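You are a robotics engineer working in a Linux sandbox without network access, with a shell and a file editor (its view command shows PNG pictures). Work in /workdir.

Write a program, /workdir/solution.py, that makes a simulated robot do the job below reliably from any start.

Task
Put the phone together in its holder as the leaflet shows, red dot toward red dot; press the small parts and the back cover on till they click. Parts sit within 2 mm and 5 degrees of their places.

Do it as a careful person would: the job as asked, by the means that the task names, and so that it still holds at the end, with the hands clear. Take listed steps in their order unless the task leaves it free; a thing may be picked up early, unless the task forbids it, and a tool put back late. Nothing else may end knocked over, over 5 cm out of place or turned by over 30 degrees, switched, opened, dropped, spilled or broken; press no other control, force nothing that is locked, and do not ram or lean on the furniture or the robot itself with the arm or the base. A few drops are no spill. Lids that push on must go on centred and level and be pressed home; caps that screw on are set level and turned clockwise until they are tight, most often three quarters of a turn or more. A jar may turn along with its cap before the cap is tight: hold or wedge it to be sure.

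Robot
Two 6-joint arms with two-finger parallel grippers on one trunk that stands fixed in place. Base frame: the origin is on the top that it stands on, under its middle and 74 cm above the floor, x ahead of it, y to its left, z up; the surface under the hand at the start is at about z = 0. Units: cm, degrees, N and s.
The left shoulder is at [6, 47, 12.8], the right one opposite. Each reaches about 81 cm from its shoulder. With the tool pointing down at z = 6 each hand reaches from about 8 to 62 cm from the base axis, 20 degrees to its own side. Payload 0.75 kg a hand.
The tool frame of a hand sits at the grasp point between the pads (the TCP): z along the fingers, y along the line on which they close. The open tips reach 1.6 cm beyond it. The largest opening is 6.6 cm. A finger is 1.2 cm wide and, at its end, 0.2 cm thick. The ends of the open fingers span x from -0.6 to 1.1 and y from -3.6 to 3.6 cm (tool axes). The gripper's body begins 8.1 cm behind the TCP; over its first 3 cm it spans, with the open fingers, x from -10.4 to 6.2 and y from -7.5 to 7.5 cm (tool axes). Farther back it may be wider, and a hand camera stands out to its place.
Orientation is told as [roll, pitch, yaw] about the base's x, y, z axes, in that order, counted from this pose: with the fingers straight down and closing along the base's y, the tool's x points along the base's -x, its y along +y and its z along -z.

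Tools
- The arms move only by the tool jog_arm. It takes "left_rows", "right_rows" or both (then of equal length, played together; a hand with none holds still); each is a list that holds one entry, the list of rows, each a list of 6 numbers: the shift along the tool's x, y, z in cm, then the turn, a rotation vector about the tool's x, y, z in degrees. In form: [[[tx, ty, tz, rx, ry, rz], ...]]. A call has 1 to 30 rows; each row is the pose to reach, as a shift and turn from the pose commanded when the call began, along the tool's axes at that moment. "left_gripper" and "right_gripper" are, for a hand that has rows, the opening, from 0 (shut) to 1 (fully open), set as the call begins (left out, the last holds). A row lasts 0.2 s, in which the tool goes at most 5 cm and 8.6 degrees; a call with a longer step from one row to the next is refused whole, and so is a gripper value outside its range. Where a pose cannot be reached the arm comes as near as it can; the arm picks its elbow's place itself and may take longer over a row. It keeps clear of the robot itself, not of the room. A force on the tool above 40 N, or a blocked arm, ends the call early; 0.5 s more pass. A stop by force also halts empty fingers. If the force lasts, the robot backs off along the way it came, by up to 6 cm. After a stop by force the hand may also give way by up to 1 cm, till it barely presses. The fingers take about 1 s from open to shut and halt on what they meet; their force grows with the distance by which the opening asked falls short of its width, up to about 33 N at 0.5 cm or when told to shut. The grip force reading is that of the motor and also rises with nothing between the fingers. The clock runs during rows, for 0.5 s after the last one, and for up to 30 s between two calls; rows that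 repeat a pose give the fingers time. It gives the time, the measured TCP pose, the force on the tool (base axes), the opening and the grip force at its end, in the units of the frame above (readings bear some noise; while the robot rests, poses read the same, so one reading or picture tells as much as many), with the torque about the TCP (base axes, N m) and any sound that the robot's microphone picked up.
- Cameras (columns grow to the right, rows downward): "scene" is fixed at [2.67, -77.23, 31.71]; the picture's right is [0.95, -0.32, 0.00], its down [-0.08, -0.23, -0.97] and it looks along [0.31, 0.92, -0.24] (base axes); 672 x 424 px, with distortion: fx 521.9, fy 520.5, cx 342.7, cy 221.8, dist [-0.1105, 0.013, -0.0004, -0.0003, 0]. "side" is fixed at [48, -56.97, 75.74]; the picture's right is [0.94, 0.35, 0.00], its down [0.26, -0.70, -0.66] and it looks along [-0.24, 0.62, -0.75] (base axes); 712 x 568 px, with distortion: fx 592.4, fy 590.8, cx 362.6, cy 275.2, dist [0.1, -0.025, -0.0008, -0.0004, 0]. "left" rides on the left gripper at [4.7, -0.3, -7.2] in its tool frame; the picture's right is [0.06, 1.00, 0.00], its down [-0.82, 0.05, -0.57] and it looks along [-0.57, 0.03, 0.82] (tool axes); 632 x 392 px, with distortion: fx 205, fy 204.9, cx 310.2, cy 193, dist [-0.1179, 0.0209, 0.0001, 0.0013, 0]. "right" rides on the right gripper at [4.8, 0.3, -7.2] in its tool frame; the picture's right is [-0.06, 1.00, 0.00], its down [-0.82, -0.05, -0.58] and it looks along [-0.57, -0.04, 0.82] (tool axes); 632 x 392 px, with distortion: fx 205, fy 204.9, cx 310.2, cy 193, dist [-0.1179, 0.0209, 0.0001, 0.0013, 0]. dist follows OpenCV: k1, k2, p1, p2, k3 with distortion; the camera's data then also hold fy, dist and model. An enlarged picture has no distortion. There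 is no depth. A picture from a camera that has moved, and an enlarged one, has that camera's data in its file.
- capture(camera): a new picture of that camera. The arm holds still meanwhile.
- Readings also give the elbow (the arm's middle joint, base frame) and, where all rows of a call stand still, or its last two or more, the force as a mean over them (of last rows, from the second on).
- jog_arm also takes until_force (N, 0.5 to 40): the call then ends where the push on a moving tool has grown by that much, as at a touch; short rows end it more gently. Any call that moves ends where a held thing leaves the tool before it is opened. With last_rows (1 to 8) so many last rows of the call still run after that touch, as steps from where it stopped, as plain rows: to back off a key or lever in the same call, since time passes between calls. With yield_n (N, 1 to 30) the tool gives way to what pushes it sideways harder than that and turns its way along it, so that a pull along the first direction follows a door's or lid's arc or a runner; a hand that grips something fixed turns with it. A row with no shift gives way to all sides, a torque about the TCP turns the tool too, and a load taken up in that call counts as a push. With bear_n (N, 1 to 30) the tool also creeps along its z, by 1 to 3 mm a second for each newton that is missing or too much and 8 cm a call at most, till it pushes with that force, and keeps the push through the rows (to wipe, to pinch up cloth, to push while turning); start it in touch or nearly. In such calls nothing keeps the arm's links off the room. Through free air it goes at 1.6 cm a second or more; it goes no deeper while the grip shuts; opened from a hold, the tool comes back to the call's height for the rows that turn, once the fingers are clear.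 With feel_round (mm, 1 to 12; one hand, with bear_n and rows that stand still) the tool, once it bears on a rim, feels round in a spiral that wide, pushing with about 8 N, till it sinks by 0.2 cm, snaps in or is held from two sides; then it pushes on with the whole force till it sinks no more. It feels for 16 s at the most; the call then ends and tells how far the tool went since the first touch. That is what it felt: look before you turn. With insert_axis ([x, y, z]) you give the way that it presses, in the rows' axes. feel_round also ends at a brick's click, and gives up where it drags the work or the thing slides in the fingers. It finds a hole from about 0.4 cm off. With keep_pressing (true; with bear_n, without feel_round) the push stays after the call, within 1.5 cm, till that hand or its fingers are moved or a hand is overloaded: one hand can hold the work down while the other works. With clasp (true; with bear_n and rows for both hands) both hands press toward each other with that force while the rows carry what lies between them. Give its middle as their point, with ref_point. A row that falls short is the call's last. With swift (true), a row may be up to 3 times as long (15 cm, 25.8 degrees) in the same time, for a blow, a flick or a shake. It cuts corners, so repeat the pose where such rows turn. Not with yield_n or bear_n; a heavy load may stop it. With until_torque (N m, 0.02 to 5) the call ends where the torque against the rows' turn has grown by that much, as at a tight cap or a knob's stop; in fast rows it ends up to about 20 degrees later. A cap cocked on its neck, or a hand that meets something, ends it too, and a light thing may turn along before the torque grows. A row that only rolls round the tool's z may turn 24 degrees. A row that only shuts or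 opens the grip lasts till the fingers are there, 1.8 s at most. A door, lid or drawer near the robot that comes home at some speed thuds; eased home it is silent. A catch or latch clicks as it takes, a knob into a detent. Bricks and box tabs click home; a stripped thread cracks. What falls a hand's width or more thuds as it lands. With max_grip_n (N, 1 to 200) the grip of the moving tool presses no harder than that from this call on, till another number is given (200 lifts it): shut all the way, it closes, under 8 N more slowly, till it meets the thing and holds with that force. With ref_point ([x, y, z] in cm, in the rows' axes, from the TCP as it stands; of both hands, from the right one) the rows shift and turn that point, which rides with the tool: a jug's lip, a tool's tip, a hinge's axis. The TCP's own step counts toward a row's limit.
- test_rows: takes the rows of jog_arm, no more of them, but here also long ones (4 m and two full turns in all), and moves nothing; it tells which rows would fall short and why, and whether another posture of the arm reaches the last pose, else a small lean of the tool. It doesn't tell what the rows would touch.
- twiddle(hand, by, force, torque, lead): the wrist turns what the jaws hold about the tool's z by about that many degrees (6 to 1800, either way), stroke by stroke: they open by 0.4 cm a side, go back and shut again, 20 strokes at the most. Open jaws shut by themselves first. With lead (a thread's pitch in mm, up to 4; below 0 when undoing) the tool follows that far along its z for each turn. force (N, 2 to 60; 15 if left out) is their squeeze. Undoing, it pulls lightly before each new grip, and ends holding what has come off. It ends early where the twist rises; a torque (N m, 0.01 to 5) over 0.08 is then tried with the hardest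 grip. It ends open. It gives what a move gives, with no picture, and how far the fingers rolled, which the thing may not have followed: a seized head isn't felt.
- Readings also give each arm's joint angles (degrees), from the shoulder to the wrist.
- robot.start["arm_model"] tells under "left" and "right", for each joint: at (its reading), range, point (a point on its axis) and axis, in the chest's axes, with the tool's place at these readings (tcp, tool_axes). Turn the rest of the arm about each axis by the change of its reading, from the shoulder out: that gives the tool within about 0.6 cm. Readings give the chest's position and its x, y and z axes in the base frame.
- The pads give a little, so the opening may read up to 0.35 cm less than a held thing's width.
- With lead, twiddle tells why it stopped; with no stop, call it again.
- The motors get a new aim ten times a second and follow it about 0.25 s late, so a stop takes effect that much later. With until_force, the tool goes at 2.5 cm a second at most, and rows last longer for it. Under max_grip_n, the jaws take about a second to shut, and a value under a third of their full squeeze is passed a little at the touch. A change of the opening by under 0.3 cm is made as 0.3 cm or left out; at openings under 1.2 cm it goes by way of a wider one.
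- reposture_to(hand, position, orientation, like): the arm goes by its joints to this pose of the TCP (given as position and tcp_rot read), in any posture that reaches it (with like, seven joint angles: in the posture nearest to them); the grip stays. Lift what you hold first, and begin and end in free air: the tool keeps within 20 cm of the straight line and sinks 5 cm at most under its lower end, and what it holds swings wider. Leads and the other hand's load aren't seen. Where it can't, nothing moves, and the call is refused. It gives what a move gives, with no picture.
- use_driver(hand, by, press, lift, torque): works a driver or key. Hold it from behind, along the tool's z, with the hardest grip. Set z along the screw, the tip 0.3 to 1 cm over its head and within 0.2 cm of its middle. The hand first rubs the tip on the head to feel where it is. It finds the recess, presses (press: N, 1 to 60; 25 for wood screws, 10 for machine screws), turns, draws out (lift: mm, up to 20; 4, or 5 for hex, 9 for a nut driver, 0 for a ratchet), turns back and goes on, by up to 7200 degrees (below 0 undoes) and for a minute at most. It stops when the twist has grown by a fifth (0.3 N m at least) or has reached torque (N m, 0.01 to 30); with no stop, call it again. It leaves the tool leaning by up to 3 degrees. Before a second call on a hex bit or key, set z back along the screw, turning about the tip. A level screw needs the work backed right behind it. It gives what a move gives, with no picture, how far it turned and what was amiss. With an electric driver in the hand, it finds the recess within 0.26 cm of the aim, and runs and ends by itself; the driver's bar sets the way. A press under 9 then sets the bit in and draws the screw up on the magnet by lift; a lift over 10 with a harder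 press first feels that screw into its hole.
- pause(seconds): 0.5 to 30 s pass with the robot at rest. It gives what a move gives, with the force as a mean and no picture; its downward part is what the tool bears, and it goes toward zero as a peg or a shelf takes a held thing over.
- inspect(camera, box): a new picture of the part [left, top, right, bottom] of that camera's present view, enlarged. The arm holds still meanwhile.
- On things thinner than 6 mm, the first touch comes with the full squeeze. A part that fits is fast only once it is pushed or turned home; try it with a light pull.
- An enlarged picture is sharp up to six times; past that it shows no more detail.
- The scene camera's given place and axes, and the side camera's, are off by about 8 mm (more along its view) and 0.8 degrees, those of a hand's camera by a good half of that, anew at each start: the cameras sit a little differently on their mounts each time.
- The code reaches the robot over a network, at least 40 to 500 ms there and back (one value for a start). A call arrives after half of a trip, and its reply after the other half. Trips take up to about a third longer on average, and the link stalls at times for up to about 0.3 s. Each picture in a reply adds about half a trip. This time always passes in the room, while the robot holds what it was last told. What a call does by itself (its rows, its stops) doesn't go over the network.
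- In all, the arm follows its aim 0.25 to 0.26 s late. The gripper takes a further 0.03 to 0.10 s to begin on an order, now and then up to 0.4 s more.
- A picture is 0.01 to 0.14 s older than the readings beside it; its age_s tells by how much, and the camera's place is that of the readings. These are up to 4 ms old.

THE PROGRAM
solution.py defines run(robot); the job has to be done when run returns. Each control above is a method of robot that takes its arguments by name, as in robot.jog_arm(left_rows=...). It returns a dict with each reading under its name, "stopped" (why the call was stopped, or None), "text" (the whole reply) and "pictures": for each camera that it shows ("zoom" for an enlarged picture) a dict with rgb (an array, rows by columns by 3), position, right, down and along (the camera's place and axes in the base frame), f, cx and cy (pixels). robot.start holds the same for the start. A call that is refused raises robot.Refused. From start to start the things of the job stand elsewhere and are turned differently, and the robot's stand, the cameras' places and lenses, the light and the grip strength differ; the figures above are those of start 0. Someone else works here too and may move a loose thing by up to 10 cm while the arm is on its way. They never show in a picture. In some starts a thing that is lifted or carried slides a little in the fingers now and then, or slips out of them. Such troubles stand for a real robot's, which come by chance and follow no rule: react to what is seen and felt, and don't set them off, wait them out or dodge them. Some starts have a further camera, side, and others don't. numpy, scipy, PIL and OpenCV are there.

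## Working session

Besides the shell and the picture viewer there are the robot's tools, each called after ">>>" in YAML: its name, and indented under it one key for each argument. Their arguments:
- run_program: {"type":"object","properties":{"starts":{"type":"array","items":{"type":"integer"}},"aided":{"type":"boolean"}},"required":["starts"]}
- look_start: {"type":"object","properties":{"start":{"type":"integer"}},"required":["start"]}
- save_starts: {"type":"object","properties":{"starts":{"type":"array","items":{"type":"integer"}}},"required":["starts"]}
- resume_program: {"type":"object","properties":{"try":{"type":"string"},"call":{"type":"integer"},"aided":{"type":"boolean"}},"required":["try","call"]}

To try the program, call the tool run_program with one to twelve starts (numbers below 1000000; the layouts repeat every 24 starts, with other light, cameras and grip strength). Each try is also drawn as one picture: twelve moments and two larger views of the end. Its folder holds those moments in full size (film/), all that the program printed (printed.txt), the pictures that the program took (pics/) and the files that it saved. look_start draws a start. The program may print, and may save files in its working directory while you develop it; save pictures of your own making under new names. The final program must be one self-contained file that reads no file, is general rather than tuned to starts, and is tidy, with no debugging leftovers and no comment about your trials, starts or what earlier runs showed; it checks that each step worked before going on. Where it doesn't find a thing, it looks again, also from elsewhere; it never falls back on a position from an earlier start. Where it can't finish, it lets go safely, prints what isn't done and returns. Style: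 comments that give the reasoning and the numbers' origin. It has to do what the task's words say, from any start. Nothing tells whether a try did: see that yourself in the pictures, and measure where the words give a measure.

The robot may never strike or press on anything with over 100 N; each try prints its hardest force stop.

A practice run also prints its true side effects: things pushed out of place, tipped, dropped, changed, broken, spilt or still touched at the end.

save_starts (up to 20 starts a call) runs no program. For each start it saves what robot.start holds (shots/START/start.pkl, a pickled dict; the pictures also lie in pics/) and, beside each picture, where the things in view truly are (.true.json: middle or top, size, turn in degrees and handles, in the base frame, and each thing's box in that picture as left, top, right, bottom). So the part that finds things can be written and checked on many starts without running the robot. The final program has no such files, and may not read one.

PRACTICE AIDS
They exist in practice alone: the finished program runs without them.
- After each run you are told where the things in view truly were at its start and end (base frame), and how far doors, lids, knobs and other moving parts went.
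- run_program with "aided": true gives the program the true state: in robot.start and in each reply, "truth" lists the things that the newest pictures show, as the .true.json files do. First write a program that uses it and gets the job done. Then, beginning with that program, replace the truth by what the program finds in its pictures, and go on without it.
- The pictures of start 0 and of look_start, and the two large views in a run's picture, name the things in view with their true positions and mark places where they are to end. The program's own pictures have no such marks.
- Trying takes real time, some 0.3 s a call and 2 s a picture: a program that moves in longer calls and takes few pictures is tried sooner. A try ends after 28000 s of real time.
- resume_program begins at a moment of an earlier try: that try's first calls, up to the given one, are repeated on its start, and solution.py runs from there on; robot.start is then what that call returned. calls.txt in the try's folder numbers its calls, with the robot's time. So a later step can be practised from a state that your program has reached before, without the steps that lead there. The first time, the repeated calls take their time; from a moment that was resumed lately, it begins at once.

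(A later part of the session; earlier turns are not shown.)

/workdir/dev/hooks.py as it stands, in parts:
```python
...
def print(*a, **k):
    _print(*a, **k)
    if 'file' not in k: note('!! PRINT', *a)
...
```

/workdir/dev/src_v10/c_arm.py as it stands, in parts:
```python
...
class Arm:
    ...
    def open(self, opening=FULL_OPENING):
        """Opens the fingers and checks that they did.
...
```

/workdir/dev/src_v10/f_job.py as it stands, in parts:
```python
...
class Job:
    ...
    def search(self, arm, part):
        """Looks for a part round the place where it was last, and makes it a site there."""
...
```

```bash
cd /workdir/dev; cat > z4.py <<'EOF'
import sys,glob,re
import numpy as np
np.set_printoptions(precision=2,suppress=True,linewidth=200)
def arr(s): return np.array(s.split(),float)
stats={}
for f in sorted(glob.glob(f'/workdir/runs/{sys.argv[1]}_start*/log.txt')):
    ev=[];first=False;part=None
    for l in open(f):
        m=re.search(r'checkpoint \d+ (pick|place|seat) (.*) cpu',l)
        if m:
            if m[1]=='pick': ev=[]
            first=m[1]=='seat'; part=m[2]
        m=re.search(r'measure (.*) in hand \d+ share (\S+) off \[(.*?)\] local \[(.*?)\]',l)
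        if m:
            o=arr(m[3]); loc=arr(m[4])
            if abs(loc[0])<5 and (np.linalg.norm(o[:3])>.08 or np.linalg.norm(o[3:])>2): ev.append(o)
        m=re.search(r'OFFSETS (.*) share (\S+) off \[(.*?)\]',l)
        if m and first:
            first=False; o=arr(m[3]); stats.setdefault(m[1],[]).append(o)
            if ev or np.hypot(*o[:2])>.1 or abs(o[5])>3 or abs(o[2])>.08: print(f.split('/')[-2],m[1],'SLID',*ev[1:][-2:],'-> off',o,m[2])
for k,v in stats.items(): v=np.array(v); print('%-16s'%k,len(v),'median',np.median(v,0),'mad',1.48*np.median(abs(v-np.median(v,0)),0))
EOF
python3 z4.py 103; grep -B2 -A1 "lost sight" ../runs/103_start{16,17,19,22,23}/log.txt | grep -v trace | cut -c1-220
```

```text
103_start0 charging board SLID [ 0.07 -0.   -0.22 -0.48  0.83  0.92] -> off [ 0.   -0.   -0.   -0.33 -0.11  0.69] 0.87
103_start10 loudspeaker SLID [-0.07 -0.    0.21  0.45 -0.01 -0.01] -> off [-0.02  0.    0.    0.01  0.04 -0.41] 1.00
103_start14 connector strip SLID [ 0.01  0.    0.05 10.04  0.34 -0.02] -> off [-0.    0.37  0.01 18.83  0.27 -0.62] 0.98
103_start14 connector strip SLID [ 0.01 -0.33  0.05 -0.91 -0.25  0.61] -> off [ 0.01 -0.06 -0.    0.01  0.13 -0.19] 0.98
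103_start16 vibration motor SLID [ 0.02 -0.   -0.11 -0.02  1.41 -0.18] -> off [ 0.01  0.    0.    0.06 -0.    0.11] 0.98
103_start16 back cover SLID [ 0.01 -0.01 -0.27  0.03  1.74 -0.07] -> off [-0.   -0.06 -0.01 -0.07 -0.07  0.31] 0.98
103_start17 loudspeaker SLID [ 0.02  0.   -0.12  0.29 -0.63 -0.11] -> off [ 0.02 -0.02 -0.   -0.03 -0.08 -1.8 ] 0.96
103_start17 connector strip SLID [ 0.   -0.    0.03  8.65  0.63 -0.01] -> off [ 0.   -0.02 -0.   -0.03  0.2   2.96] 0.97
103_start17 back cover SLID [ 0.    0.01 -0.6   0.1   1.09 -0.03] -> off [-0.01 -0.03 -0.02  0.03 -0.   -0.09] 0.96
103_start19 main board SLID -> off [-0.03  0.06  0.29  5.85  0.1   0.1 ] 0.71
103_start20 shield SLID [-0.    0.01 -0.54  1.13  0.15  0.14] -> off [ 0.01 -0.05  0.02  0.39 -0.   -0.03] 1.00
103_start20 battery SLID [ 0.   -0.   -0.28 -0.08  0.09 -0.01] -> off [ 0.    0.01 -0.   -0.75 -0.23 -0.56] 1.00
103_start21 main board SLID -> off [ 0.07  0.02  0.29 -0.23 -7.64  0.37] 0.79
103_start21 connector strip SLID -> off [ 0.04  0.36 -0.01 18.61  0.55 -0.74] 1.00
103_start22 main board SLID [-0.03  0.01  0.05  1.98  0.51  0.67] -> off [-0.02 -0.01 -0.   -0.    0.4  -0.37] 0.67
103_start22 large camera SLID [ 0.   -0.02 -0.17  0.75 -0.04 -0.14] -> off [ 0.01  0.03  0.    0.09  0.03 -0.25] 1.00
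103_start23 loudspeaker SLID [ 0.02  0.   -0.12  0.43 -0.09 -0.12] -> off [ 0.02  0.02 -0.   -0.06 -0.1  -0.28] 1.00
103_start23 battery SLID [ 0.   -0.   -0.41 -0.1   0.35  0.02] -> off [ 0.    0.01 -0.   -0.18 -0.09 -0.11] 1.00
103_start3 back cover SLID [ 0.   -0.   -0.44 -0.16  0.77  0.15] -> off [ 0.03  0.01 -0.03  0.1  -0.07 -0.06] 0.93
frame            12 median [ 0.    0.   -0.01  0.04 -0.01 -0.01] mad [0.02 0.   0.   0.04 0.02 0.07]
main board       12 median [-0.01  0.02 -0.01  0.01  0.21  0.05] mad [0.02 0.01 0.01 0.13 0.13 0.24]
charging board   12 median [ 0.    0.   -0.01 -0.22 -0.27  0.01] mad [0.01 0.02 0.01 0.1  0.22 0.29]
large camera     12 median [ 0.   -0.01  0.    0.1  -0.01  0.03] mad [0.01 0.01 0.   0.05 0.04 0.3 ]
small camera     12 median [ 0.01  0.    0.   -0.01  0.01  0.23] mad [0.01 0.01 0.   0.02 0.06 0.45]
shield           12 median [ 0.01 -0.01  0.02  0.42  0.01 -0.06] mad [0.01 0.01 0.   0.07 0.05 0.3 ]
vibration motor  12 median [ 0.01  0.    0.   -0.01  0.01 -0.05] mad [0.01 0.01 0.   0.02 0.04 0.29]
loudspeaker      12 median [ 0.01  0.    0.   -0.01 -0.1  -0.06] mad [0.01 0.01 0.   0.03 0.03 0.44]
battery          12 median [ 0.    0.    0.   -0.69 -0.08 -0.03] mad [0.01 0.03 0.   0.41 0.15 0.32]
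connector strip  14 median [ 0.02 -0.02  0.   -0.01  0.11 -0.08] mad [0.03 0.01 0.   0.04 0.03 0.13]
back cover       12 median [ 0.01 -0.01 -0.02 -0.14 -0.09 -0.02] mad [0.03 0.02 0.01 0.29 0.1  0.14]
../runs/103_start16/log.txt-[73 92s]   measure frame in hand 13 share 0.99 off [-0.01  0.   -0.   -0.06 -0.02 -0.01] local [-0.02  0.   -0.8 ]
../runs/103_start16/log.txt-[76 95s]   measure frame in hand 14 share 0.99 off [-0.01  0.   -0.   -0.06 -0.02  0.  ] local [-0.02  0.   -0.8 ]
../runs/103_start16/log.txt:[76 95s] !! PRINT Trying again, since the left hand lost sight of the holder.
../runs/103_start16/log.txt-[78 100s] == checkpoint 78 place frame cpu 2
--
../runs/103_start17/log.txt-[95 117s]   measure frame in hand 13 share 0.99 off [-0.01  0.   -0.    0.03  0.05  0.01] local [ 0.13 -0.   -0.7 ]
../runs/103_start17/log.txt-[98 120s]   measure frame in hand 14 share 0.98 off [-0.01  0.   -0.    0.04  0.04  0.  ] local [ 0.13 -0.   -0.7 ]
../runs/103_start17/log.txt:[98 120s] !! PRINT Trying again, since the left hand lost sight of the holder.
../runs/103_start17/log.txt-[100 125s] == checkpoint 100 place frame cpu 2
../runs/103_start17/log.txt-[104 128s]   measure frame in hand 15 share 0.99 off [-0.01 -0.   -0.    0.04  0.05 -0.01] local [ 0.13 -0.   -0.7 ]
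../runs/103_start17/log.txt-[107 132s]   measure frame in hand 16 share 0.99 off [-0.01  0.   -0.    0.04  0.02 -0.01] local [ 0.13 -0.   -0.7 ]
../runs/103_start17/log.txt:[107 132s] !! PRINT Trying again, since the left hand lost sight of the holder.
../runs/103_start17/log.txt-[109 136s] == checkpoint 109 put_back frame cpu 2
--
../runs/103_start17/log.txt-[1212 1756s]   measure back cover in hand 243 share 1.00 off [ 0.    0.    0.   -0.09 -0.01 -0.01] local [-0.07 -0.   -0.76]
../runs/103_start17/log.txt-[1215 1760s]   measure back cover in hand 244 share 1.00 off [ 0.    0.   -0.   -0.08  0.04  0.  ] local [-0.07 -0.   -0.76]
../runs/103_start17/log.txt:[1215 1760s] !! PRINT Trying again, since the right hand lost sight of the holder.
../runs/103_start17/log.txt-[1217 1764s] == checkpoint 1217 place back cover cpu 18
--
../runs/103_start19/log.txt-[958 1262s]   measure back cover in hand 212 share 1.00 off [ 0.01 -0.    0.01 -0.11  0.2  -0.03] local [-0.02 -0.01 -0.87]
../runs/103_start19/log.txt-[961 1265s]   measure back cover in hand 213 share 1.00 off [ 0.01 -0.    0.01 -0.17  0.17 -0.05] local [-0.02 -0.01 -0.87]
../runs/103_start19/log.txt:[961 1265s] !! PRINT Trying again, since the right hand lost sight of the holder.
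../runs/103_start19/log.txt-[963 1270s] == checkpoint 963 place back cover cpu 16
../runs/103_start19/log.txt-[967 1273s]   measure back cover in hand 214 share 1.00 off [ 0.01 -0.    0.01 -0.13  0.22 -0.03] local [-0.02 -0.   -0.87]
../runs/103_start19/log.txt-[970 1276s]   measure back cover in hand 215 share 1.00 off [ 0.01 -0.    0.01 -0.21  0.12 -0.07] local [-0.02 -0.   -0.87]
../runs/103_start19/log.txt:[970 1276s] !! PRINT Trying again, since the right hand lost sight of the holder.
../runs/103_start19/log.txt-[972 1280s] == checkpoint 972 put_back back cover cpu 16
--
../runs/103_start22/log.txt-[995 1473s]   measure back cover in hand 202 share 1.00 off [ 0.01  0.   -0.    0.01 -0.03  0.01] local [-0.34 -0.01 -0.73]
../runs/103_start22/log.txt-[998 1477s]   measure back cover in hand 203 share 1.00 off [ 0.01  0.   -0.    0.03 -0.03  0.  ] local [-0.34 -0.01 -0.73]
../runs/103_start22/log.txt:[998 1477s] !! PRINT Trying again, since the right hand lost sight of the holder.
../runs/103_start22/log.txt-[1000 1482s] == checkpoint 1000 place back cover cpu 14
../runs/103_start22/log.txt-[1004 1486s]   measure back cover in hand 204 share 1.00 off [ 0.01  0.   -0.01  0.03 -0.04  0.01] local [-0.34 -0.01 -0.73]
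../runs/103_start22/log.txt-[1007 1489s]   measure back cover in hand 205 share 1.00 off [ 0.01  0.   -0.    0.03 -0.03  0.01] local [-0.34 -0.01 -0.73]
../runs/103_start22/log.txt:[1007 1489s] !! PRINT Trying again, since the right hand lost sight of the holder.
../runs/103_start22/log.txt-[1009 1494s] == checkpoint 1009 put_back back cover cpu 14
--
../runs/103_start23/log.txt-[69 84s]   measure frame in hand 13 share 0.99 off [-0.01  0.   -0.   -0.01 -0.   -0.01] local [-0.1  -0.   -0.84]
../runs/103_start23/log.txt-[72 87s]   measure frame in hand 14 share 0.99 off [-0.01  0.   -0.01 -0.01 -0.01 -0.01] local [-0.1  -0.   -0.83]
../runs/103_start23/log.txt:[72 87s] !! PRINT Trying again, since the left hand lost sight of the holder.
../runs/103_start23/log.txt-[74 92s] == checkpoint 74 place frame cpu 2
../runs/103_start23/log.txt-[78 95s]   measure frame in hand 15 share 0.99 off [-0.01  0.   -0.   -0.01  0.   -0.01] local [-0.1  -0.   -0.84]
../runs/103_start23/log.txt-[81 98s]   measure frame in hand 16 share 0.99 off [-0.    0.   -0.   -0.01 -0.   -0.01] local [-0.1  -0.   -0.84]
../runs/103_start23/log.txt:[81 98s] !! PRINT Trying again, since the left hand lost sight of the holder.
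../runs/103_start23/log.txt-[83 102s] == checkpoint 83 put_back frame cpu 2
```

```bash
cd /workdir/runs; awk '/checkpoint.*pick connector/{p=1} /PRINT connector/{p=0} p' 103_start21/log.txt | grep -v "trace" | cut -c1-210 | sed -n 8,40p; echo; awk '/checkpoint.*place main/{p=1} /PRINT main/{p=0} p' 103_start21/log.txt | grep -v "trace" | cut -c1-210 | tail -17;  echo; awk '/checkpoint.*place main/{p=1} /PRINT main/{p=0} p' 103_start19/log.txt | grep -v "trace" | cut -c1-210 | tail -17
```

```text
[970 1193s]   settle True 3 calls [0.1  0.06] {'lane': None} z 0.60 miss [0.08 0.05 0.02] [-0.2 -0.2 -0.1] F [-0.5, 0.3, 1.1]
[971 1195s]   grip (7,) {} 0.83 12.6
[973 1196s]   look right right 190 share 0.93 shift [ 0.26 -0.07 -0.06] turn [-0.77  0.89 -0.38] z 0.48 | conn 0.93 [-2  9  2]
[976 1199s]   measure connector strip in hand 191 share 0.95 off [-0.   -0.    0.    0.03  0.18  0.02] local [ 0.03 -0.04 -0.92]
[976 1199s] == checkpoint 976 place connector strip cpu 12
[981 1206s]   locate right holder True 192 share 0.87 shift [ 0.47 -0.49 -0.08] turn [-1.42  0.99  4.41]
[982 1206s]   measure connector strip in hand 193 share 0.89 off [ 0.   -0.    0.    0.03  0.16  0.05] local [ 0.02 -0.05 -0.92]
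[985 1209s]   measure connector strip in hand 194 share 0.89 off [ 0.01 -0.    0.    0.03  0.27  0.03] local [ 0.02 -0.05 -0.92]
[985 1209s]   look right holder 195 share 0.91 shift [ 0.42 -0.5  -0.07] turn [-1.31  0.64  4.34] z 4.22 | fram 0.93 [-1  0  0] | main 0.56 [ 0 -4  1] | char 0.00 [0 0 0]
[988 1212s]   settle True 3 calls [0.1  0.15] {} z 3.27 miss [-0.07 -0.04  0.  ] [ 0.1  0.2 -0.2] F [-2.1, -3.9, -0.1]
[990 1213s]   measure connector strip in hand 196 share 0.91 off [ 0.01 -0.    0.    0.03  0.11  0.02] local [ 0.02 -0.05 -0.92]
[990 1213s]   look right holder 197 share 0.89 shift [ 0.42 -0.49 -0.06] turn [-1.27  0.59  4.34] z 3.30 | fram 0.92 [-1  0  0] | main 0.57 [ 0 -4  1] | char 0.00 [1 0 0]
[999 1228s]   settle True 9 calls [0.03 0.07 0.26] {'lane': 0.05} z 2.97 miss [ 0.02 -0.    0.03] [-0.   0.1  0. ] F [-1.6, -2.4, 0.3]
[1001 1229s]   measure connector strip in hand 198 share 0.89 off [ 0.01 -0.    0.    0.03  0.19  0.03] local [ 0.02 -0.05 -0.92]
[1001 1229s]   look right holder 199 share 0.88 shift [ 0.43 -0.48 -0.08] turn [-1.23  0.58  4.35] z 2.98 | fram 0.92 [-1  0  0] | main 0.54 [ 0 -4  1] | char 0.08 [0 0 0]
[1012 1238s]   settle True 11 calls [0.03 0.07 0.26] {'lane': 0.05} z 2.97 miss [-0.01 -0.01 -0.04] [-0.  0.  0.] F [1.0, 0.6, 0.0]
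[1014 1239s]   measure connector strip in hand 200 share 0.92 off [ 0.01 -0.    0.    0.03  0.23  0.04] local [ 0.02 -0.05 -0.92]
[1014 1239s]   look right holder 201 share 0.88 shift [ 0.45 -0.49 -0.07] turn [-1.19  0.57  4.35] z 2.94 | fram 0.93 [-2  0  0] | main 0.56 [ 1 -4  1] | char 0.00 [1 0 0]
[1015 1240s]   grip (2.33,) {} 2.33 0.1
[1017 1244s]   grip () {} 6.6 0.1
[1017 1244s] == checkpoint 1017 seat connector strip cpu 12
[1019 1245s]   look right holder 202 share 0.81 shift [ 0.43 -0.48 -0.07] turn [-1.29  0.28  4.34] z 4.28 | fram 0.84 [-1  0  0] | main 0.49 [ 0 -3  1] | char 0.47 [ 3 -4  0] | conn 0.92 [0 0 0]
[1019 1245s]   measure connector strip in frame 203 share 1.00 off [ 0.04  0.36 -0.01 18.61  0.55 -0.74] local [-1.05  0.65  0.77]
[1019 1245s]   OFFSETS connector strip share 1.00 off [ 0.04  0.36 -0.01 18.61  0.55 -0.74]
[1020 1249s]   grip () {} 0.0 19.5
[1023 1252s]   settle True 3 calls [0.1  0.15] {} z 3.36 miss [-0.07  0.07 -0.07] [ 0.1 -0.   0.2] F [1.5, 4.7, -1.4]
[1027 1260s]   settle True 4 calls [0.07 0.08] {'lane': 0.1} z 2.98 miss [0.01 0.   0.03] [0.  0.2 0.2] F [1.4, 0.9, 0.5]
[1033 1267s]      drag (array([-0.36,  0.01]), 3) from [29.76 -0.07  3.01] (-5 0 -6|5) (-5 0 -6|8) (-5 0 -6|8) (-36 -15 -15|4) (-65 -18 -25|2) (-65 -19 -26|2)
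[1035 1271s]   grip () {} 6.56 0.0
[1037 1272s]   look right holder 204 share 0.89 shift [ 0.5  -0.53 -0.08] turn [-1.34  0.28  4.04] z 4.32 | fram 0.82 [ 4 -2  1] | main 0.81 [ 1 -3  1] | char 0.71 [ 3 -2 -1] | conn 1.00 [ 4 36 -7]
[1037 1272s]   measure connector strip in frame 205 share 0.98 off [ 0.08  0.32  0.   12.69  0.3  -0.64] local [-1.01  0.62  0.78]
[1037 1272s]   OFFSETS connector strip share 0.98 off [ 0.08  0.32  0.   12.69  0.3  -0.64]
[1038 1276s]   grip () {} 0.0 25.5

[211 290s]   settle True 10 calls [0.03 0.07 0.39] {'lane': 0.05} z 3.01 miss [-0.01  0.   -0.02] [-0.1 -0.  -0. ] F [0.7, -0.1, -0.4]
[213 291s]   measure main board in hand 38 share 0.77 off [-0.01  0.    0.    0.01  0.05 -0.05] local [ 0.33 -0.01 -0.86]
[213 291s]   look left holder 39 share 0.94 shift [0.7  0.27 0.2 ] turn [0.08 1.05 0.47] z 2.99 | fram 0.93 [-1 -2 -1]
[214 293s]   grip (6.6,) {} 6.6 0.0
[216 296s]   grip () {} 6.6 0.0
[216 296s] == checkpoint 216 seat main board cpu 4
[218 297s]   look left holder 40 share 0.96 shift [0.69 0.26 0.17] turn [0.01 1.08 0.37] z 4.32 | fram 0.92 [-1 -2 -1] | main 0.77 [0 0 0]
[218 297s]   measure main board in frame 41 share 0.79 off [ 0.07  0.02  0.29 -0.23 -7.64  0.37] local [4.66 0.02 0.55]
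[218 297s]   OFFSETS main board share 0.79 off [ 0.07  0.02  0.29 -0.23 -7.64  0.37]
[219 301s]   grip () {} 0.0 16.9
[222 304s]   settle True 3 calls [0.1  0.15] {} z 3.31 miss [-0.03 -0.07 -0.05] [ 0.1  0.  -0. ] F [3.1, -6.6, -1.1]
[228 317s]   settle True 6 calls [0.07 0.08] {'lane': 0.1} z 2.93 miss [-0.02 -0.    0.04] [-0.1  0.1  0.2] F [-0.3, 0.3, 0.5]
[233 323s]      drag (array([-0.02,  0.07]), 5) from [29.13 -6.28  2.97] (-2 12 -30|6) (-2 12 -30|8) (-3 15 -29|8) (-12 35 -53|5) (-12 35 -54|2)
[235 326s]   grip () {} 6.6 0.0
[237 327s]   look left holder 42 share 0.93 shift [0.69 0.21 0.17] turn [0.03 0.75 0.55] z 4.03 | fram 0.98 [-2 -3 -1] | main 0.79 [7 2 4]
[237 327s]   measure main board in frame 43 share 0.75 off [-0.05 -0.04 -0.01 -0.09  0.24 -0.01] local [ 4.54 -0.04  0.24]
[237 327s]   OFFSETS main board share 0.75 off [-0.05 -0.04 -0.01 -0.09  0.24 -0.01]

[206 291s]   settle True 18 calls [0.03 0.07 0.39] {'lane': 0.05} z 3.04 miss [-0.01  0.01  0.02] [-0.2  0.5  0. ] F [0.6, -0.5, 0.5]
[208 292s]   measure main board in hand 38 share 0.66 off [-0.02 -0.   -0.   -0.01  0.04 -0.04] local [ 0.37 -0.02 -0.82]
[208 292s]   look left holder 39 share 0.91 shift [ 0.64  0.46 -0.08] turn [-0.13 -0.24  0.17] z 3.05 | fram 0.92 [ 0 -1 -2]
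[209 294s]   grip (6.6,) {} 6.6 0.0
[211 297s]   grip () {} 6.6 0.2
[211 297s] == checkpoint 211 seat main board cpu 5
[213 298s]   look left holder 40 share 0.90 shift [ 0.63  0.46 -0.06] turn [-0.41 -0.17  0.24] z 4.31 | fram 0.92 [-1 -1  0] | main 0.66 [0 0 0]
[213 298s]   measure main board in frame 41 share 0.71 off [-0.03  0.06  0.29  5.85  0.1   0.1 ] local [4.56 0.06 0.54]
[213 298s]   OFFSETS main board share 0.71 off [-0.03  0.06  0.29  5.85  0.1   0.1 ]
[214 303s]   grip () {} 0.0 1.4
[224 311s]   settle True 10 calls [0.1  0.15] {} z 3.28 miss [-0.06  0.05 -0.12] [-0.1  0.2  0.1] F [-0.6, 0.7, -0.6]
[231 323s]   settle True 7 calls [0.07 0.08] {'lane': 0.1} z 2.90 miss [-0.04  0.05 -0.  ] [-0.1  0.4 -0. ] F [-0.4, 0.9, -0.1]
[240 332s]      drag (array([-0.06, -0.03]), 5) from [29.21 -6.27  2.89] (0 0 -16|10) (0 0 -16|9) (0 1 -15|8) (-6 15 -42|4) (-6 15 -42|3) (-7 7 -43|5) (-7 6 -43|4) (-6 -1 -42|5) (-6 1 -42|3)
[242 336s]   grip () {} 6.55 0.1
[244 337s]   look left holder 42 share 0.88 shift [ 0.66  0.48 -0.12] turn [-0.14  0.    0.15] z 4.05 | fram 0.88 [ 3 -2 -1] | main 0.71 [-3  6  1]
[244 337s]   measure main board in frame 43 share 0.66 off [ 0.01 -0.04 -0.01  0.13  0.01 -0.01] local [ 4.6  -0.04  0.25]
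[244 337s]   OFFSETS main board share 0.66 off [ 0.01 -0.04 -0.01  0.13  0.01 -0.01]
```

```bash
cd /workdir/runs; for s in 14 17 21 0; do echo $s; grep -E "checkpoint.*pick|grip \((7|15)," 103_start$s/log.txt | awk '/pick/{n=$7" "$8} /grip/{printf "%s %s %s; ", n, $(NF-1), $NF}'; echo; done; echo; for s in 0 3 10 14 16 17 18 19 20 21 22 23; do awk '/checkpoint.*pick connector/{p=1} /checkpoint.*seat connector/{if(p)exit} p' 103_start$s/log.txt | grep -E "grip \(7|look right right|in hand" | awk '/grip/{g=$(NF-1)} /look/{l=$0} /in hand/{h=$0} END{sub(/.* z /,"z ",l); sub(/.*share/,"",h); print g, l, h}'; done; grep -h -A2 -E "\[0.1  0.06\] \{'lane': None" 103_start0/log.txt 103_start23/log.txt | cut -c1-200 | grep -v "^--" | grep -v grip
```

```text
14
frame cpu 6.33 12.9; main board 5.81 12.6; charging board 5.81 12.5; large camera 1.54 8.6; small camera 1.26 7.3; shield cpu 3.18 9.5; vibration motor 0.94 8.8; loudspeaker cpu 1.44 8.0; battery cpu 5.77 16.2; connector strip 0.8 17.7; connector strip 0.94 11.1; back cover 6.33 12.4; 
17
frame cpu 6.37 12.6; frame cpu 6.37 13.2; main board 5.8 16.4; charging board 5.8 15.8; large camera 1.58 4.5; small camera 1.26 5.3; shield cpu 3.2 9.2; vibration motor 0.94 15.0; loudspeaker cpu 1.48 4.7; battery cpu 5.8 12.6; connector strip 0.86 6.0; connector strip 0.9 16.4; back cover 6.34 13.1; 
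21
frame cpu 6.38 12.5; main board 5.81 12.6; charging board 5.81 12.4; large camera 1.56 5.4; small camera 1.26 7.8; shield cpu 3.2 9.0; vibration motor 0.97 4.1; loudspeaker cpu 1.45 8.6; battery cpu 5.76 15.3; connector strip 0.83 12.6; back cover 6.32 12.3; 
0
frame cpu 6.35 12.4; main board 5.81 13.2; charging board 5.81 15.7; large camera 1.56 6.7; small camera 1.25 4.1; shield cpu 3.19 9.0; vibration motor 0.91 11.0; loudspeaker cpu 1.48 4.6; battery cpu 5.78 16.3; connector strip 0.91 19.2; back cover 6.35 12.6; 

0.91 z 0.70 | conn 1.00 [-3  3  4]  0.95 off [ 0.01  0.   -0.    0.   -0.01 -0.2 ] local [-0.33 -0.01 -0.7 ]
0.95 z 0.60 | conn 1.00 [ 3 -1 -1]  0.93 off [ 0.   -0.   -0.    0.03  0.11  0.04] local [ 0.03 -0.01 -0.79]
0.94 z 0.49 | conn 1.00 [3 0 3]  0.96 off [ 0.01 -0.   -0.    0.05  0.09 -0.18] local [-0.02 -0.02 -0.9 ]
0.8 z 0.55 | conn 0.90 [0 9 3]  0.97 off [ 0.    0.    0.    0.08  0.21 -0.03] local [-0.03 -0.2  -0.88]
0.91 z 0.55 | conn 1.00 [-1 -1  2]  0.95 off [ 0.01 -0.   -0.01 -0.06 -0.04 -0.18] local [-0.31 -0.01 -0.84]
0.86 z 0.52 | conn 0.89 [-2  4  2]  0.98 off [ 0.    0.    0.    0.05 -0.06 -0.02] local [-0.01 -0.18 -0.89]
0.93 z 0.71 | conn 1.00 [ 3 -1  0]  0.97 off [ 0.01 -0.01 -0.01 -0.06 -0.06 -0.21] local [-0.41 -0.   -0.68]
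0.9 z 0.66 | conn 1.00 [-2  8  3]  0.96 off [ 0.01  0.   -0.01  0.02  0.15 -0.07] local [-0.03 -0.01 -0.73]
0.94 z 0.74 | conn 1.00 [ 3 10 -1]  0.93 off [0.   0.   0.   0.04 0.08 0.08] local [-0.1  -0.01 -0.66]
0.83 z 0.48 | conn 0.93 [-2  9  2]  0.92 off [ 0.01 -0.    0.    0.03  0.23  0.04] local [ 0.02 -0.05 -0.92]
0.91 z 0.81 | conn 1.00 [ 0  8 -3]  0.96 off [ 0.02 -0.   -0.   -0.   -0.13  0.03] local [-0.38 -0.   -0.59]
0.91 z 0.59 | conn 1.00 [ 2  3 -4]  0.97 off [ 0.01 -0.   -0.    0.02  0.06  0.04] local [-0.05 -0.01 -0.81]
[64 90s]   settle True 2 calls [0.1  0.06] {'lane': None} z 0.60 miss [ 0.02 -0.03 -0.04] [-0.  -0.1 -0.1] F [-0.8, 1.2, 0.7]
[64 90s]         trace r(3 0 39) r(7 -4 16) r(2 -3 -4)
[159 233s]   settle True 3 calls [0.1  0.06] {'lane': None} z 0.63 miss [-0.03  0.01 -0.05] [-0.2  0.1  0. ] F [2.7, -1.0, -1.4]
[159 233s]         trace r(9 -3 65) r(18 -4 27) r(2 0 -7) r(-2 0 -4)
[214 300s]   settle True 3 calls [0.1  0.06] {'lane': None} z 0.82 miss [-0.06  0.01  0.02] [0.2 0.1 0.2] F [1.3, 1.2, -0.3]
[214 300s]         trace r(1 9 73) r(2 9 33) r(5 9 8) r(-5 0 2)
[265 368s]   settle True 2 calls [0.1  0.06] {'lane': None} z 0.96 miss [ 0.   -0.02 -0.04] [-0.1  0.1 -0.1] F [-0.5, -0.2, 1.4]
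[265 368s]         trace r(4 -3 45) r(18 -10 22) r(0 -2 -3)
[384 510s]   settle True 3 calls [0.1  0.06] {'lane': None} z 0.96 miss [ 0.01 -0.05 -0.03] [ 0.  -0.1 -0.1] F [-0.1, -0.2, 0.3]
[384 510s]         trace r(6 -4 65) r(10 -5 26) r(7 -3 6) r(1 -4 -2)
[495 652s]   settle True 2 calls [0.1  0.06] {'lane': None} z 0.74 miss [0.06 0.04 0.03] [ 0.1 -0.3 -0.1] F [0.9, 0.3, 1.7]
[495 652s]         trace r(8 6 56) r(11 8 27) r(5 4 3)
[571 762s]   settle True 5 calls [0.1  0.06] {'lane': None} z 1.18 miss [-0.01 -0.02  0.04] [0.1 0.1 0.3] F [-2.0, -1.1, -1.0]
[571 762s]         trace r(4 3 66) r(14 6 33) r(8 4 11) r(2 2 9) r(1 1 6) r(-1 -1 3)
[658 895s]   settle True 2 calls [0.1  0.06] {'lane': None} z 1.18 miss [-0.   -0.01  0.02] [0.1 0.2 0.2] F [2.2, 1.5, -2.5]
[658 895s]         trace r(1 0 51) r(13 7 5) r(0 0 1)
[811 1092s]   settle True 6 calls [0.1  0.06] {'lane': None} z 0.97 miss [ 0.03  0.03 -0.03] [-0.  -0.1 -0.1] F [-0.6, 0.0, 0.6]
[811 1092s]         trace r(6 4 29) r(18 4 19) r(13 2 0) r(-2 -4 -11) r(-9 -7 -10) r(8 -2 16) r(2 3 -2)
[874 1164s]   settle True 2 calls [0.1  0.06] {'lane': None} z 0.71 miss [ 0.03 -0.03  0.01] [-0.   0.1  0. ] F [1.8, 0.4, -0.5]
[874 1164s]         trace r(8 1 74) r(13 -2 3) r(2 -2 0)
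[997 1374s]   settle True 2 calls [0.1  0.06] {'lane': None} z 0.69 miss [0.01 0.09 0.05] [-0.  -0.1  0.1] F [-0.7, -0.3, 0.6]
[997 1374s]         trace r(5 -3 61) r(7 15 30) r(0 8 4)
[58 72s]   settle True 3 calls [0.1  0.06] {'lane': None} z 0.60 miss [-0.03  0.09 -0.03] [ 0.1  0.1 -0.2] F [-0.3, 1.5, -0.7]
[58 72s]         trace r(2 -8 50) r(5 -13 22) r(0 -10 1) r(-2 8 -2)
[243 345s]   settle True 3 calls [0.1  0.06] {'lane': None} z 0.67 miss [-0.04  0.02 -0.02] [-0.1  0.   0.1] F [1.3, -0.4, -0.9]
[243 345s]         trace r(6 0 67) r(13 -3 28) r(9 -2 0) r(-4 1 -2)
[351 487s]   settle True 2 calls [0.1  0.06] {'lane': None} z 0.63 miss [ 0.07 -0.01 -0.03] [-0.2  0.1  0. ] F [1.1, 0.8, 0.0]
[351 487s]         trace r(-2 0 56) r(7 1 6) r(6 0 -2)
[425 568s]   settle True 1 calls [0.1  0.06] {'lane': None} z 1.03 miss [ 0.05 -0.04  0.04] [-0.  -0.1 -0.1] F [0.7, -1.2, 1.3]
[425 568s]         trace r(-7 7 54) r(5 -3 4)
[498 663s]   settle True 2 calls [0.1  0.06] {'lane': None} z 1.05 miss [ 0.07 -0.02  0.03] [ 0.2 -0.   0.1] F [-0.2, -0.8, 1.5]
[498 663s]         trace r(8 -4 65) r(11 -7 25) r(7 -2 3)
[563 750s]   settle True 2 calls [0.1  0.06] {'lane': None} z 0.74 miss [0.09 0.04 0.03] [ 0.  -0.1  0.1] F [2.4, 0.9, 0.0]
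[563 750s]         trace r(1 -1 55) r(8 2 6) r(9 3 2)
[634 859s]   settle True 4 calls [0.1  0.06] {'lane': None} z 0.95 miss [ 0.02 -0.04 -0.05] [-0.1  0.  -0. ] F [-0.1, -0.8, 0.6]
[634 859s]         trace r(9 4 57) r(11 6 25) r(14 6 19) r(6 2 17) r(2 -3 -5)
[843 1134s]   settle True 3 calls [0.1  0.06] {'lane': None} z 0.98 miss [0.07 0.   0.02] [-0.  -0.   0.1] F [1.3, 1.3, -0.3]
[843 1134s]         trace r(2 6 58) r(12 8 21) r(12 5 4) r(7 0 2)
[926 1230s]   settle True 2 calls [0.1  0.06] {'lane': None} z 0.86 miss [0.1  0.02 0.02] [-0.3 -0.1 -0. ] F [0.7, 0.9, 2.0]
[926 1230s]         trace r(8 3 24) r(10 2 16) r(9 2 1)
[978 1285s]   settle True 2 calls [0.1  0.06] {'lane': None} z 0.60 miss [0.06 0.03 0.02] [ 0.   0.  -0.1] F [2.5, 1.6, -0.8]
[978 1285s]         trace r(11 1 61) r(3 9 5) r(5 3 2)
[1128 1523s]   settle True 3 calls [0.1  0.06] {'lane': None} z 0.60 miss [ 0.03  0.05 -0.01] [-0.1  0.   0. ] F [1.8, 2.1, 0.5]
[1128 1523s]         trace p(-4 -3 72) r(15 15 20) r(7 10 8) r(2 4 -1)
```

```bash
cd /workdir/dev; ls; wc -l src/*.py; cat mk3.py; cat r1.py; cat hooks.py
```

```text
a10.py
a11.py
a12.py
a13.py
a14.py
a15.py
a16.py
a17.py
a18.py
a19.py
a2.py
a20.py
a3.py
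a3b.py
a4.py
a5.py
a6.py
a7.py
a8.py
a9.py
an.py
an2.py
an3.py
an4.py
b1.py
b2.py
b3.py
ba.py
c1.py
c2.py
c3.py
c4.py
c5.py
cal_f.py
cal_m.py
cal_tab.py
e1.py
e10.py
e11.py
e12.py
e13.py
e14.py
e15.py
e16.py
e17.py
e18.py
e19.py
e2.py
e20.py
e3.py
e4.py
e5.py
e6.py
e7.py
e8.py
e9.py
hooks.py
k.py
kin.py
layouts.pkl
leaf.png
lg.sh
lib.py
lib0.py
m.png
m0.py
m0.txt
m1.png
m1.py
mk.sh
mk2.sh
mk3.py
mont.py
mont_left0.png
mont_left1.png
mont_right0.png
mont_right1.png
mont_scene0.png
mont_scene1.png
mont_side0.png
mont_side1.png
mounts.pkl
ov.py
params.json
plot.py
poses.pkl
r1.py
r2.py
r3.py
r4.py
r5.py
r6.py
r7.py
rect.py
src
src_v10
src_v3
src_v5
src_v6
src_v7
src_v8
src_v9
sum.py
t1.py
t2.py
t3.py
t4.py
t5.py
t6.py
t7.py
t8.py
v1.py
v2.py
v3.py
z.py
z2.py
z3.py
z4.py
   56 src/a_geom.py
  243 src/b_edges.py
  395 src/c_arm.py
  112 src/d_models.py
   58 src/e_find.py
  499 src/f_job.py
 1363 total
import sys,glob,base64,zlib
# usage: mk3.py main.py [checkpoint]
s=''.join(open(f).read() for f in sorted(glob.glob('/workdir/dev/src/*.py')))
if len(sys.argv)>1:
    s+=open('/workdir/dev/hooks.py').read()
    s+='RESUME = %r\n'%(base64.b64encode(zlib.compress(open(sys.argv[2],'rb').read())).decode() if len(sys.argv)>2 else None)
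    s+=open('/workdir/dev/'+sys.argv[1]).read()
compile(s,'s','exec'); open('/workdir/solution.py','w').write(s)
def run(robot):
    job=begin(robot)
    try:
        if RESUME is None: job.prepare(); job.done=0
        for step in STEPS[job.done:]:
            job.install(step); print(step.name, Dev.calls); job.done+=1
    except Trouble as t: print('GAVE UP',t)
    finally: checkpoint(job,'end')
    job.finish()


# ======== development hooks
import pickle, base64, os, sys, traceback, zlib, time
np.set_printoptions(precision=2, suppress=True, linewidth=200)
class Dev:
    lastc = '-'; calls = 0; pics = 0; log = None; job = None; seen = []; views = []
def note(*a):
    if Dev.log is None: Dev.log = open('log.txt', 'w')
    print(f'[{Dev.calls} {Dev.job.link.reading["time_s"]:.0f}s]' if Dev.job else '', *a, file=Dev.log, flush=True)
_call = Link.call
def call(self, control, **k):
    try: r = _call(self, control, **k)
    except Trouble as e: Dev.calls += 1; note('   REFUSED', control, e); raise
    Dev.calls += 1; Dev.lastc = control
    extra = [l for l in r['text'].split('\n') if not l.startswith(('left', 'right', 'chest', 'time_s', 'stops so far'))]
    if r.get('heard') or control != 'inspect' and (extra or r.get('stopped')): note('   REPLY', control, r.get('stopped'), extra)
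    return r
Link.call = call
def state(job): return {n: (None if t.base is None else t.base.name if isinstance(t.base, Thing) else '@' + t.base.side, t.home, t.local, t.play) for n, t in job.things.items()}
def record(view, things, others, tag, arm=None):
    """Saves the picture and all poses; overlays are drawn offline."""
    os.makedirs('ov', exist_ok=True)
    pickle.dump(dict(jpg=cv2.imencode('.jpg', view.rgb.astype('u1'), [1, 96, cv2.IMWRITE_JPEG_SAMPLING_FACTOR, cv2.IMWRITE_JPEG_SAMPLING_FACTOR_444])[1], mask=cv2.imencode('.png', view.masked)[1], f=view.f, centre=view.centre, pose=view.pose,
                     T=state(Dev.job), arms={s: a.pose for s, a in Dev.job.arms.items()}, things=[t.name for t in things], others=[t.name for t in others], tag=tag, calls=Dev.calls), open(f'ov/{Dev.pics:04d}.pkl', 'wb'))
    Dev.pics += 1; return Dev.pics - 1
_fit = fit
def fit(views, things, loose, reaches, others=()):
    share = _fit(views, things, loose, reaches, others); Dev.last = (views, things, others, share); return share
def wrapm(cls, name, after):
    f = getattr(cls, name)
    def g(self, *a, **k):
        c = Dev.calls; r = f(self, *a, **k); after(self, r, Dev.calls - c, *a, **k); return r
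    setattr(cls, name, g)
def off(t): return untwist(inv(t.home) @ t.local)
def after_look(job, r, n, arm, site, at, *a, **k):
    near = [t for t in job.on(site) if t.play and (t is at or t.name in ('frame', 'main board', 'charging board') and site is job.holder)]
    note('  look', arm.side, site.name, record(r, job.on(site), [], 'look'), 'share %.2f' % Dev.last[3], 'shift', arm.shift, 'turn', untwist(arm.turn)[3:], 'z %.2f' % arm.pose[2, 3], *['| %s %.2f %s' % (t.name[:4], t.share, (off(t) * [100, 100, 100, 10, 10, 10]).round().astype(int)[[0, 1, 5]]) for t in near])
def after_locate(job, r, n, arm, site, *a, **k):
    note('  locate', arm.side, site.name, bool(r), record(Dev.last[0][0], job.on(site), [], 'locate') if site.local is not None else '', 'share %.2f' % Dev.last[3], 'shift', arm.shift, 'turn', untwist(arm.turn)[3:])
def after_measure(job, r, n, view, thing, *a, **k):
    v, b, o, s = Dev.last; s = r
    note('  measure', thing.name, 'in', getattr(thing.base, 'name', 'hand'), record(v[-1], b, o, 'measure'), 'share %.2f' % s, 'off', off(thing), 'local', untwist(inv(thing.local))[:3] if isinstance(thing.base, Arm) else thing.local[:3, 3])
def after_settle(arm, r, n, goal, *a, **k):
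    note('  settle', r, n, 'calls', np.array(a), k, 'z %.2f' % goal[2, 3], 'miss', arm.pose[:3, 3] - goal[:3, 3], untwist(inv(goal) @ arm.pose)[3:].round(1), 'F', arm.reading('contact_force')); note('        trace', ' '.join(Dev.seen)); Dev.seen.clear()
def after_grip(arm, r, n, *a, **k): note('  grip', a, k, arm.reading('opening'), arm.reading('gripper_force'))
def after_calibrate(arm, r, n): note('  calibrate', arm.side, r, 'share %.2f' % Dev.last[3], untwist(Dev.last[1][0].local))
wrapm(Job, 'look', after_look); wrapm(Job, 'locate', after_locate); wrapm(Job, 'survey', after_locate); wrapm(Job, 'measure', after_measure); wrapm(Arm, 'calibrate', after_calibrate)
_play = Arm.play
def play(self, commands, *a, **k):
    r = _play(self, commands, *a, **k)
    if {sys._getframe(i).f_code.co_name for i in (1, 2)} & {'push', 'drag'}: Dev.seen.append('(%d %d %d|%.0f)' % (*(self.pose[:3, 3] - Dev.push0) * 100, self.reading('contact_force')[2]))
    return r
Arm.play = play
_push = Arm.push
def push(self, *a, **k):
    Dev.push0 = self.pose[:3, 3]; r = _push(self, *a, **k); note('     push', self.link.clicked, 'from', Dev.push0, *Dev.seen); Dev.seen.clear(); return r
Arm.push = push
_drag = Arm.drag
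def drag(self, *a, **k):
    Dev.push0 = self.pose[:3, 3]; r = _drag(self, *a, **k); note('     drag', a, 'from', Dev.push0, *Dev.seen); Dev.seen.clear(); return r
Arm.drag = drag
_print = print
def print(*a, **k):
    _print(*a, **k)
    if 'file' not in k: note('!! PRINT', *a)
_miss = Arm.miss
def miss(self, goal):
    m = _miss(self, goal)
    if sys._getframe(1).f_code.co_name == 'settle': Dev.seen.append('%s(%d %d %d)' % (Dev.lastc[0], *(-m[:3] * 100)))
    return m
Arm.miss = miss
wrapm(Arm, 'settle', after_settle); wrapm(Arm, 'shut', after_grip); wrapm(Arm, 'open', after_grip)
def checkpoint(job, tag):
    A = {s: {k: getattr(a, k) for k in ('mount', 'shift', 'turn', 'errors', 'command')} for s, a in job.arms.items()}
    st = Dev.start
    start = {k: v for k, v in st.items() if k not in ('pictures', 'truth')}; start['pictures'] = {s: {k: (v if k != 'rgb' else np.zeros(v.shape[:2] + (0,))) for k, v in st['pictures'][s].items()} for s in job.arms}
    pickle.dump(dict(A=A, T=state(job), start=start, calls=Dev.calls, done=getattr(job, 'done', None)), open(f'cp_{Dev.calls}.pkl', 'wb')); note('== checkpoint', Dev.calls, tag, 'cpu %.0f' % time.process_time())
def begin(robot):
    if RESUME is None:
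        Dev.start = robot.start; Dev.job = Job(robot); return Dev.job
    c = pickle.loads(zlib.decompress(base64.b64decode(RESUME)))
    class R:
        start = start0 = c['start']; Refused = robot.Refused
        def __getattr__(s, k): return getattr(robot, k)
    Dev.start = c['start']; job = Dev.job = Job(R()); Dev.calls = c['calls']
    job.link.reading = robot.start if 'left_position' in robot.start else None
    if job.link.reading is None: job.link.call('pause', seconds=0.5)
    for s, a in job.arms.items(): a.__dict__.update(c['A'][s])
    if c.get('done') is not None: job.done = c['done']
    for n, (b, h, l, p) in c['T'].items(): job.things[n].put(None if b is None else job.arms[b[1:]] if b[0] == '@' else job.things[b], h, p); job.things[n].local = l
    return job
def cp_before(name):
    f = getattr(Job, name)
    def g(self, arm, step, *a, **k):
        checkpoint(self, name + ' ' + step.name); return f(self, arm, step, *a, **k)
    setattr(Job, name, g)
for _n in ('pick', 'place', 'seat', 'search', 'put_back'): cp_before(_n)
wrapm(Job, 'offsets', lambda job, r, n, arm, step: note('  OFFSETS', step.name, 'share %.2f' % job.things[step.name].share, 'off', off(job.things[step.name])))
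```

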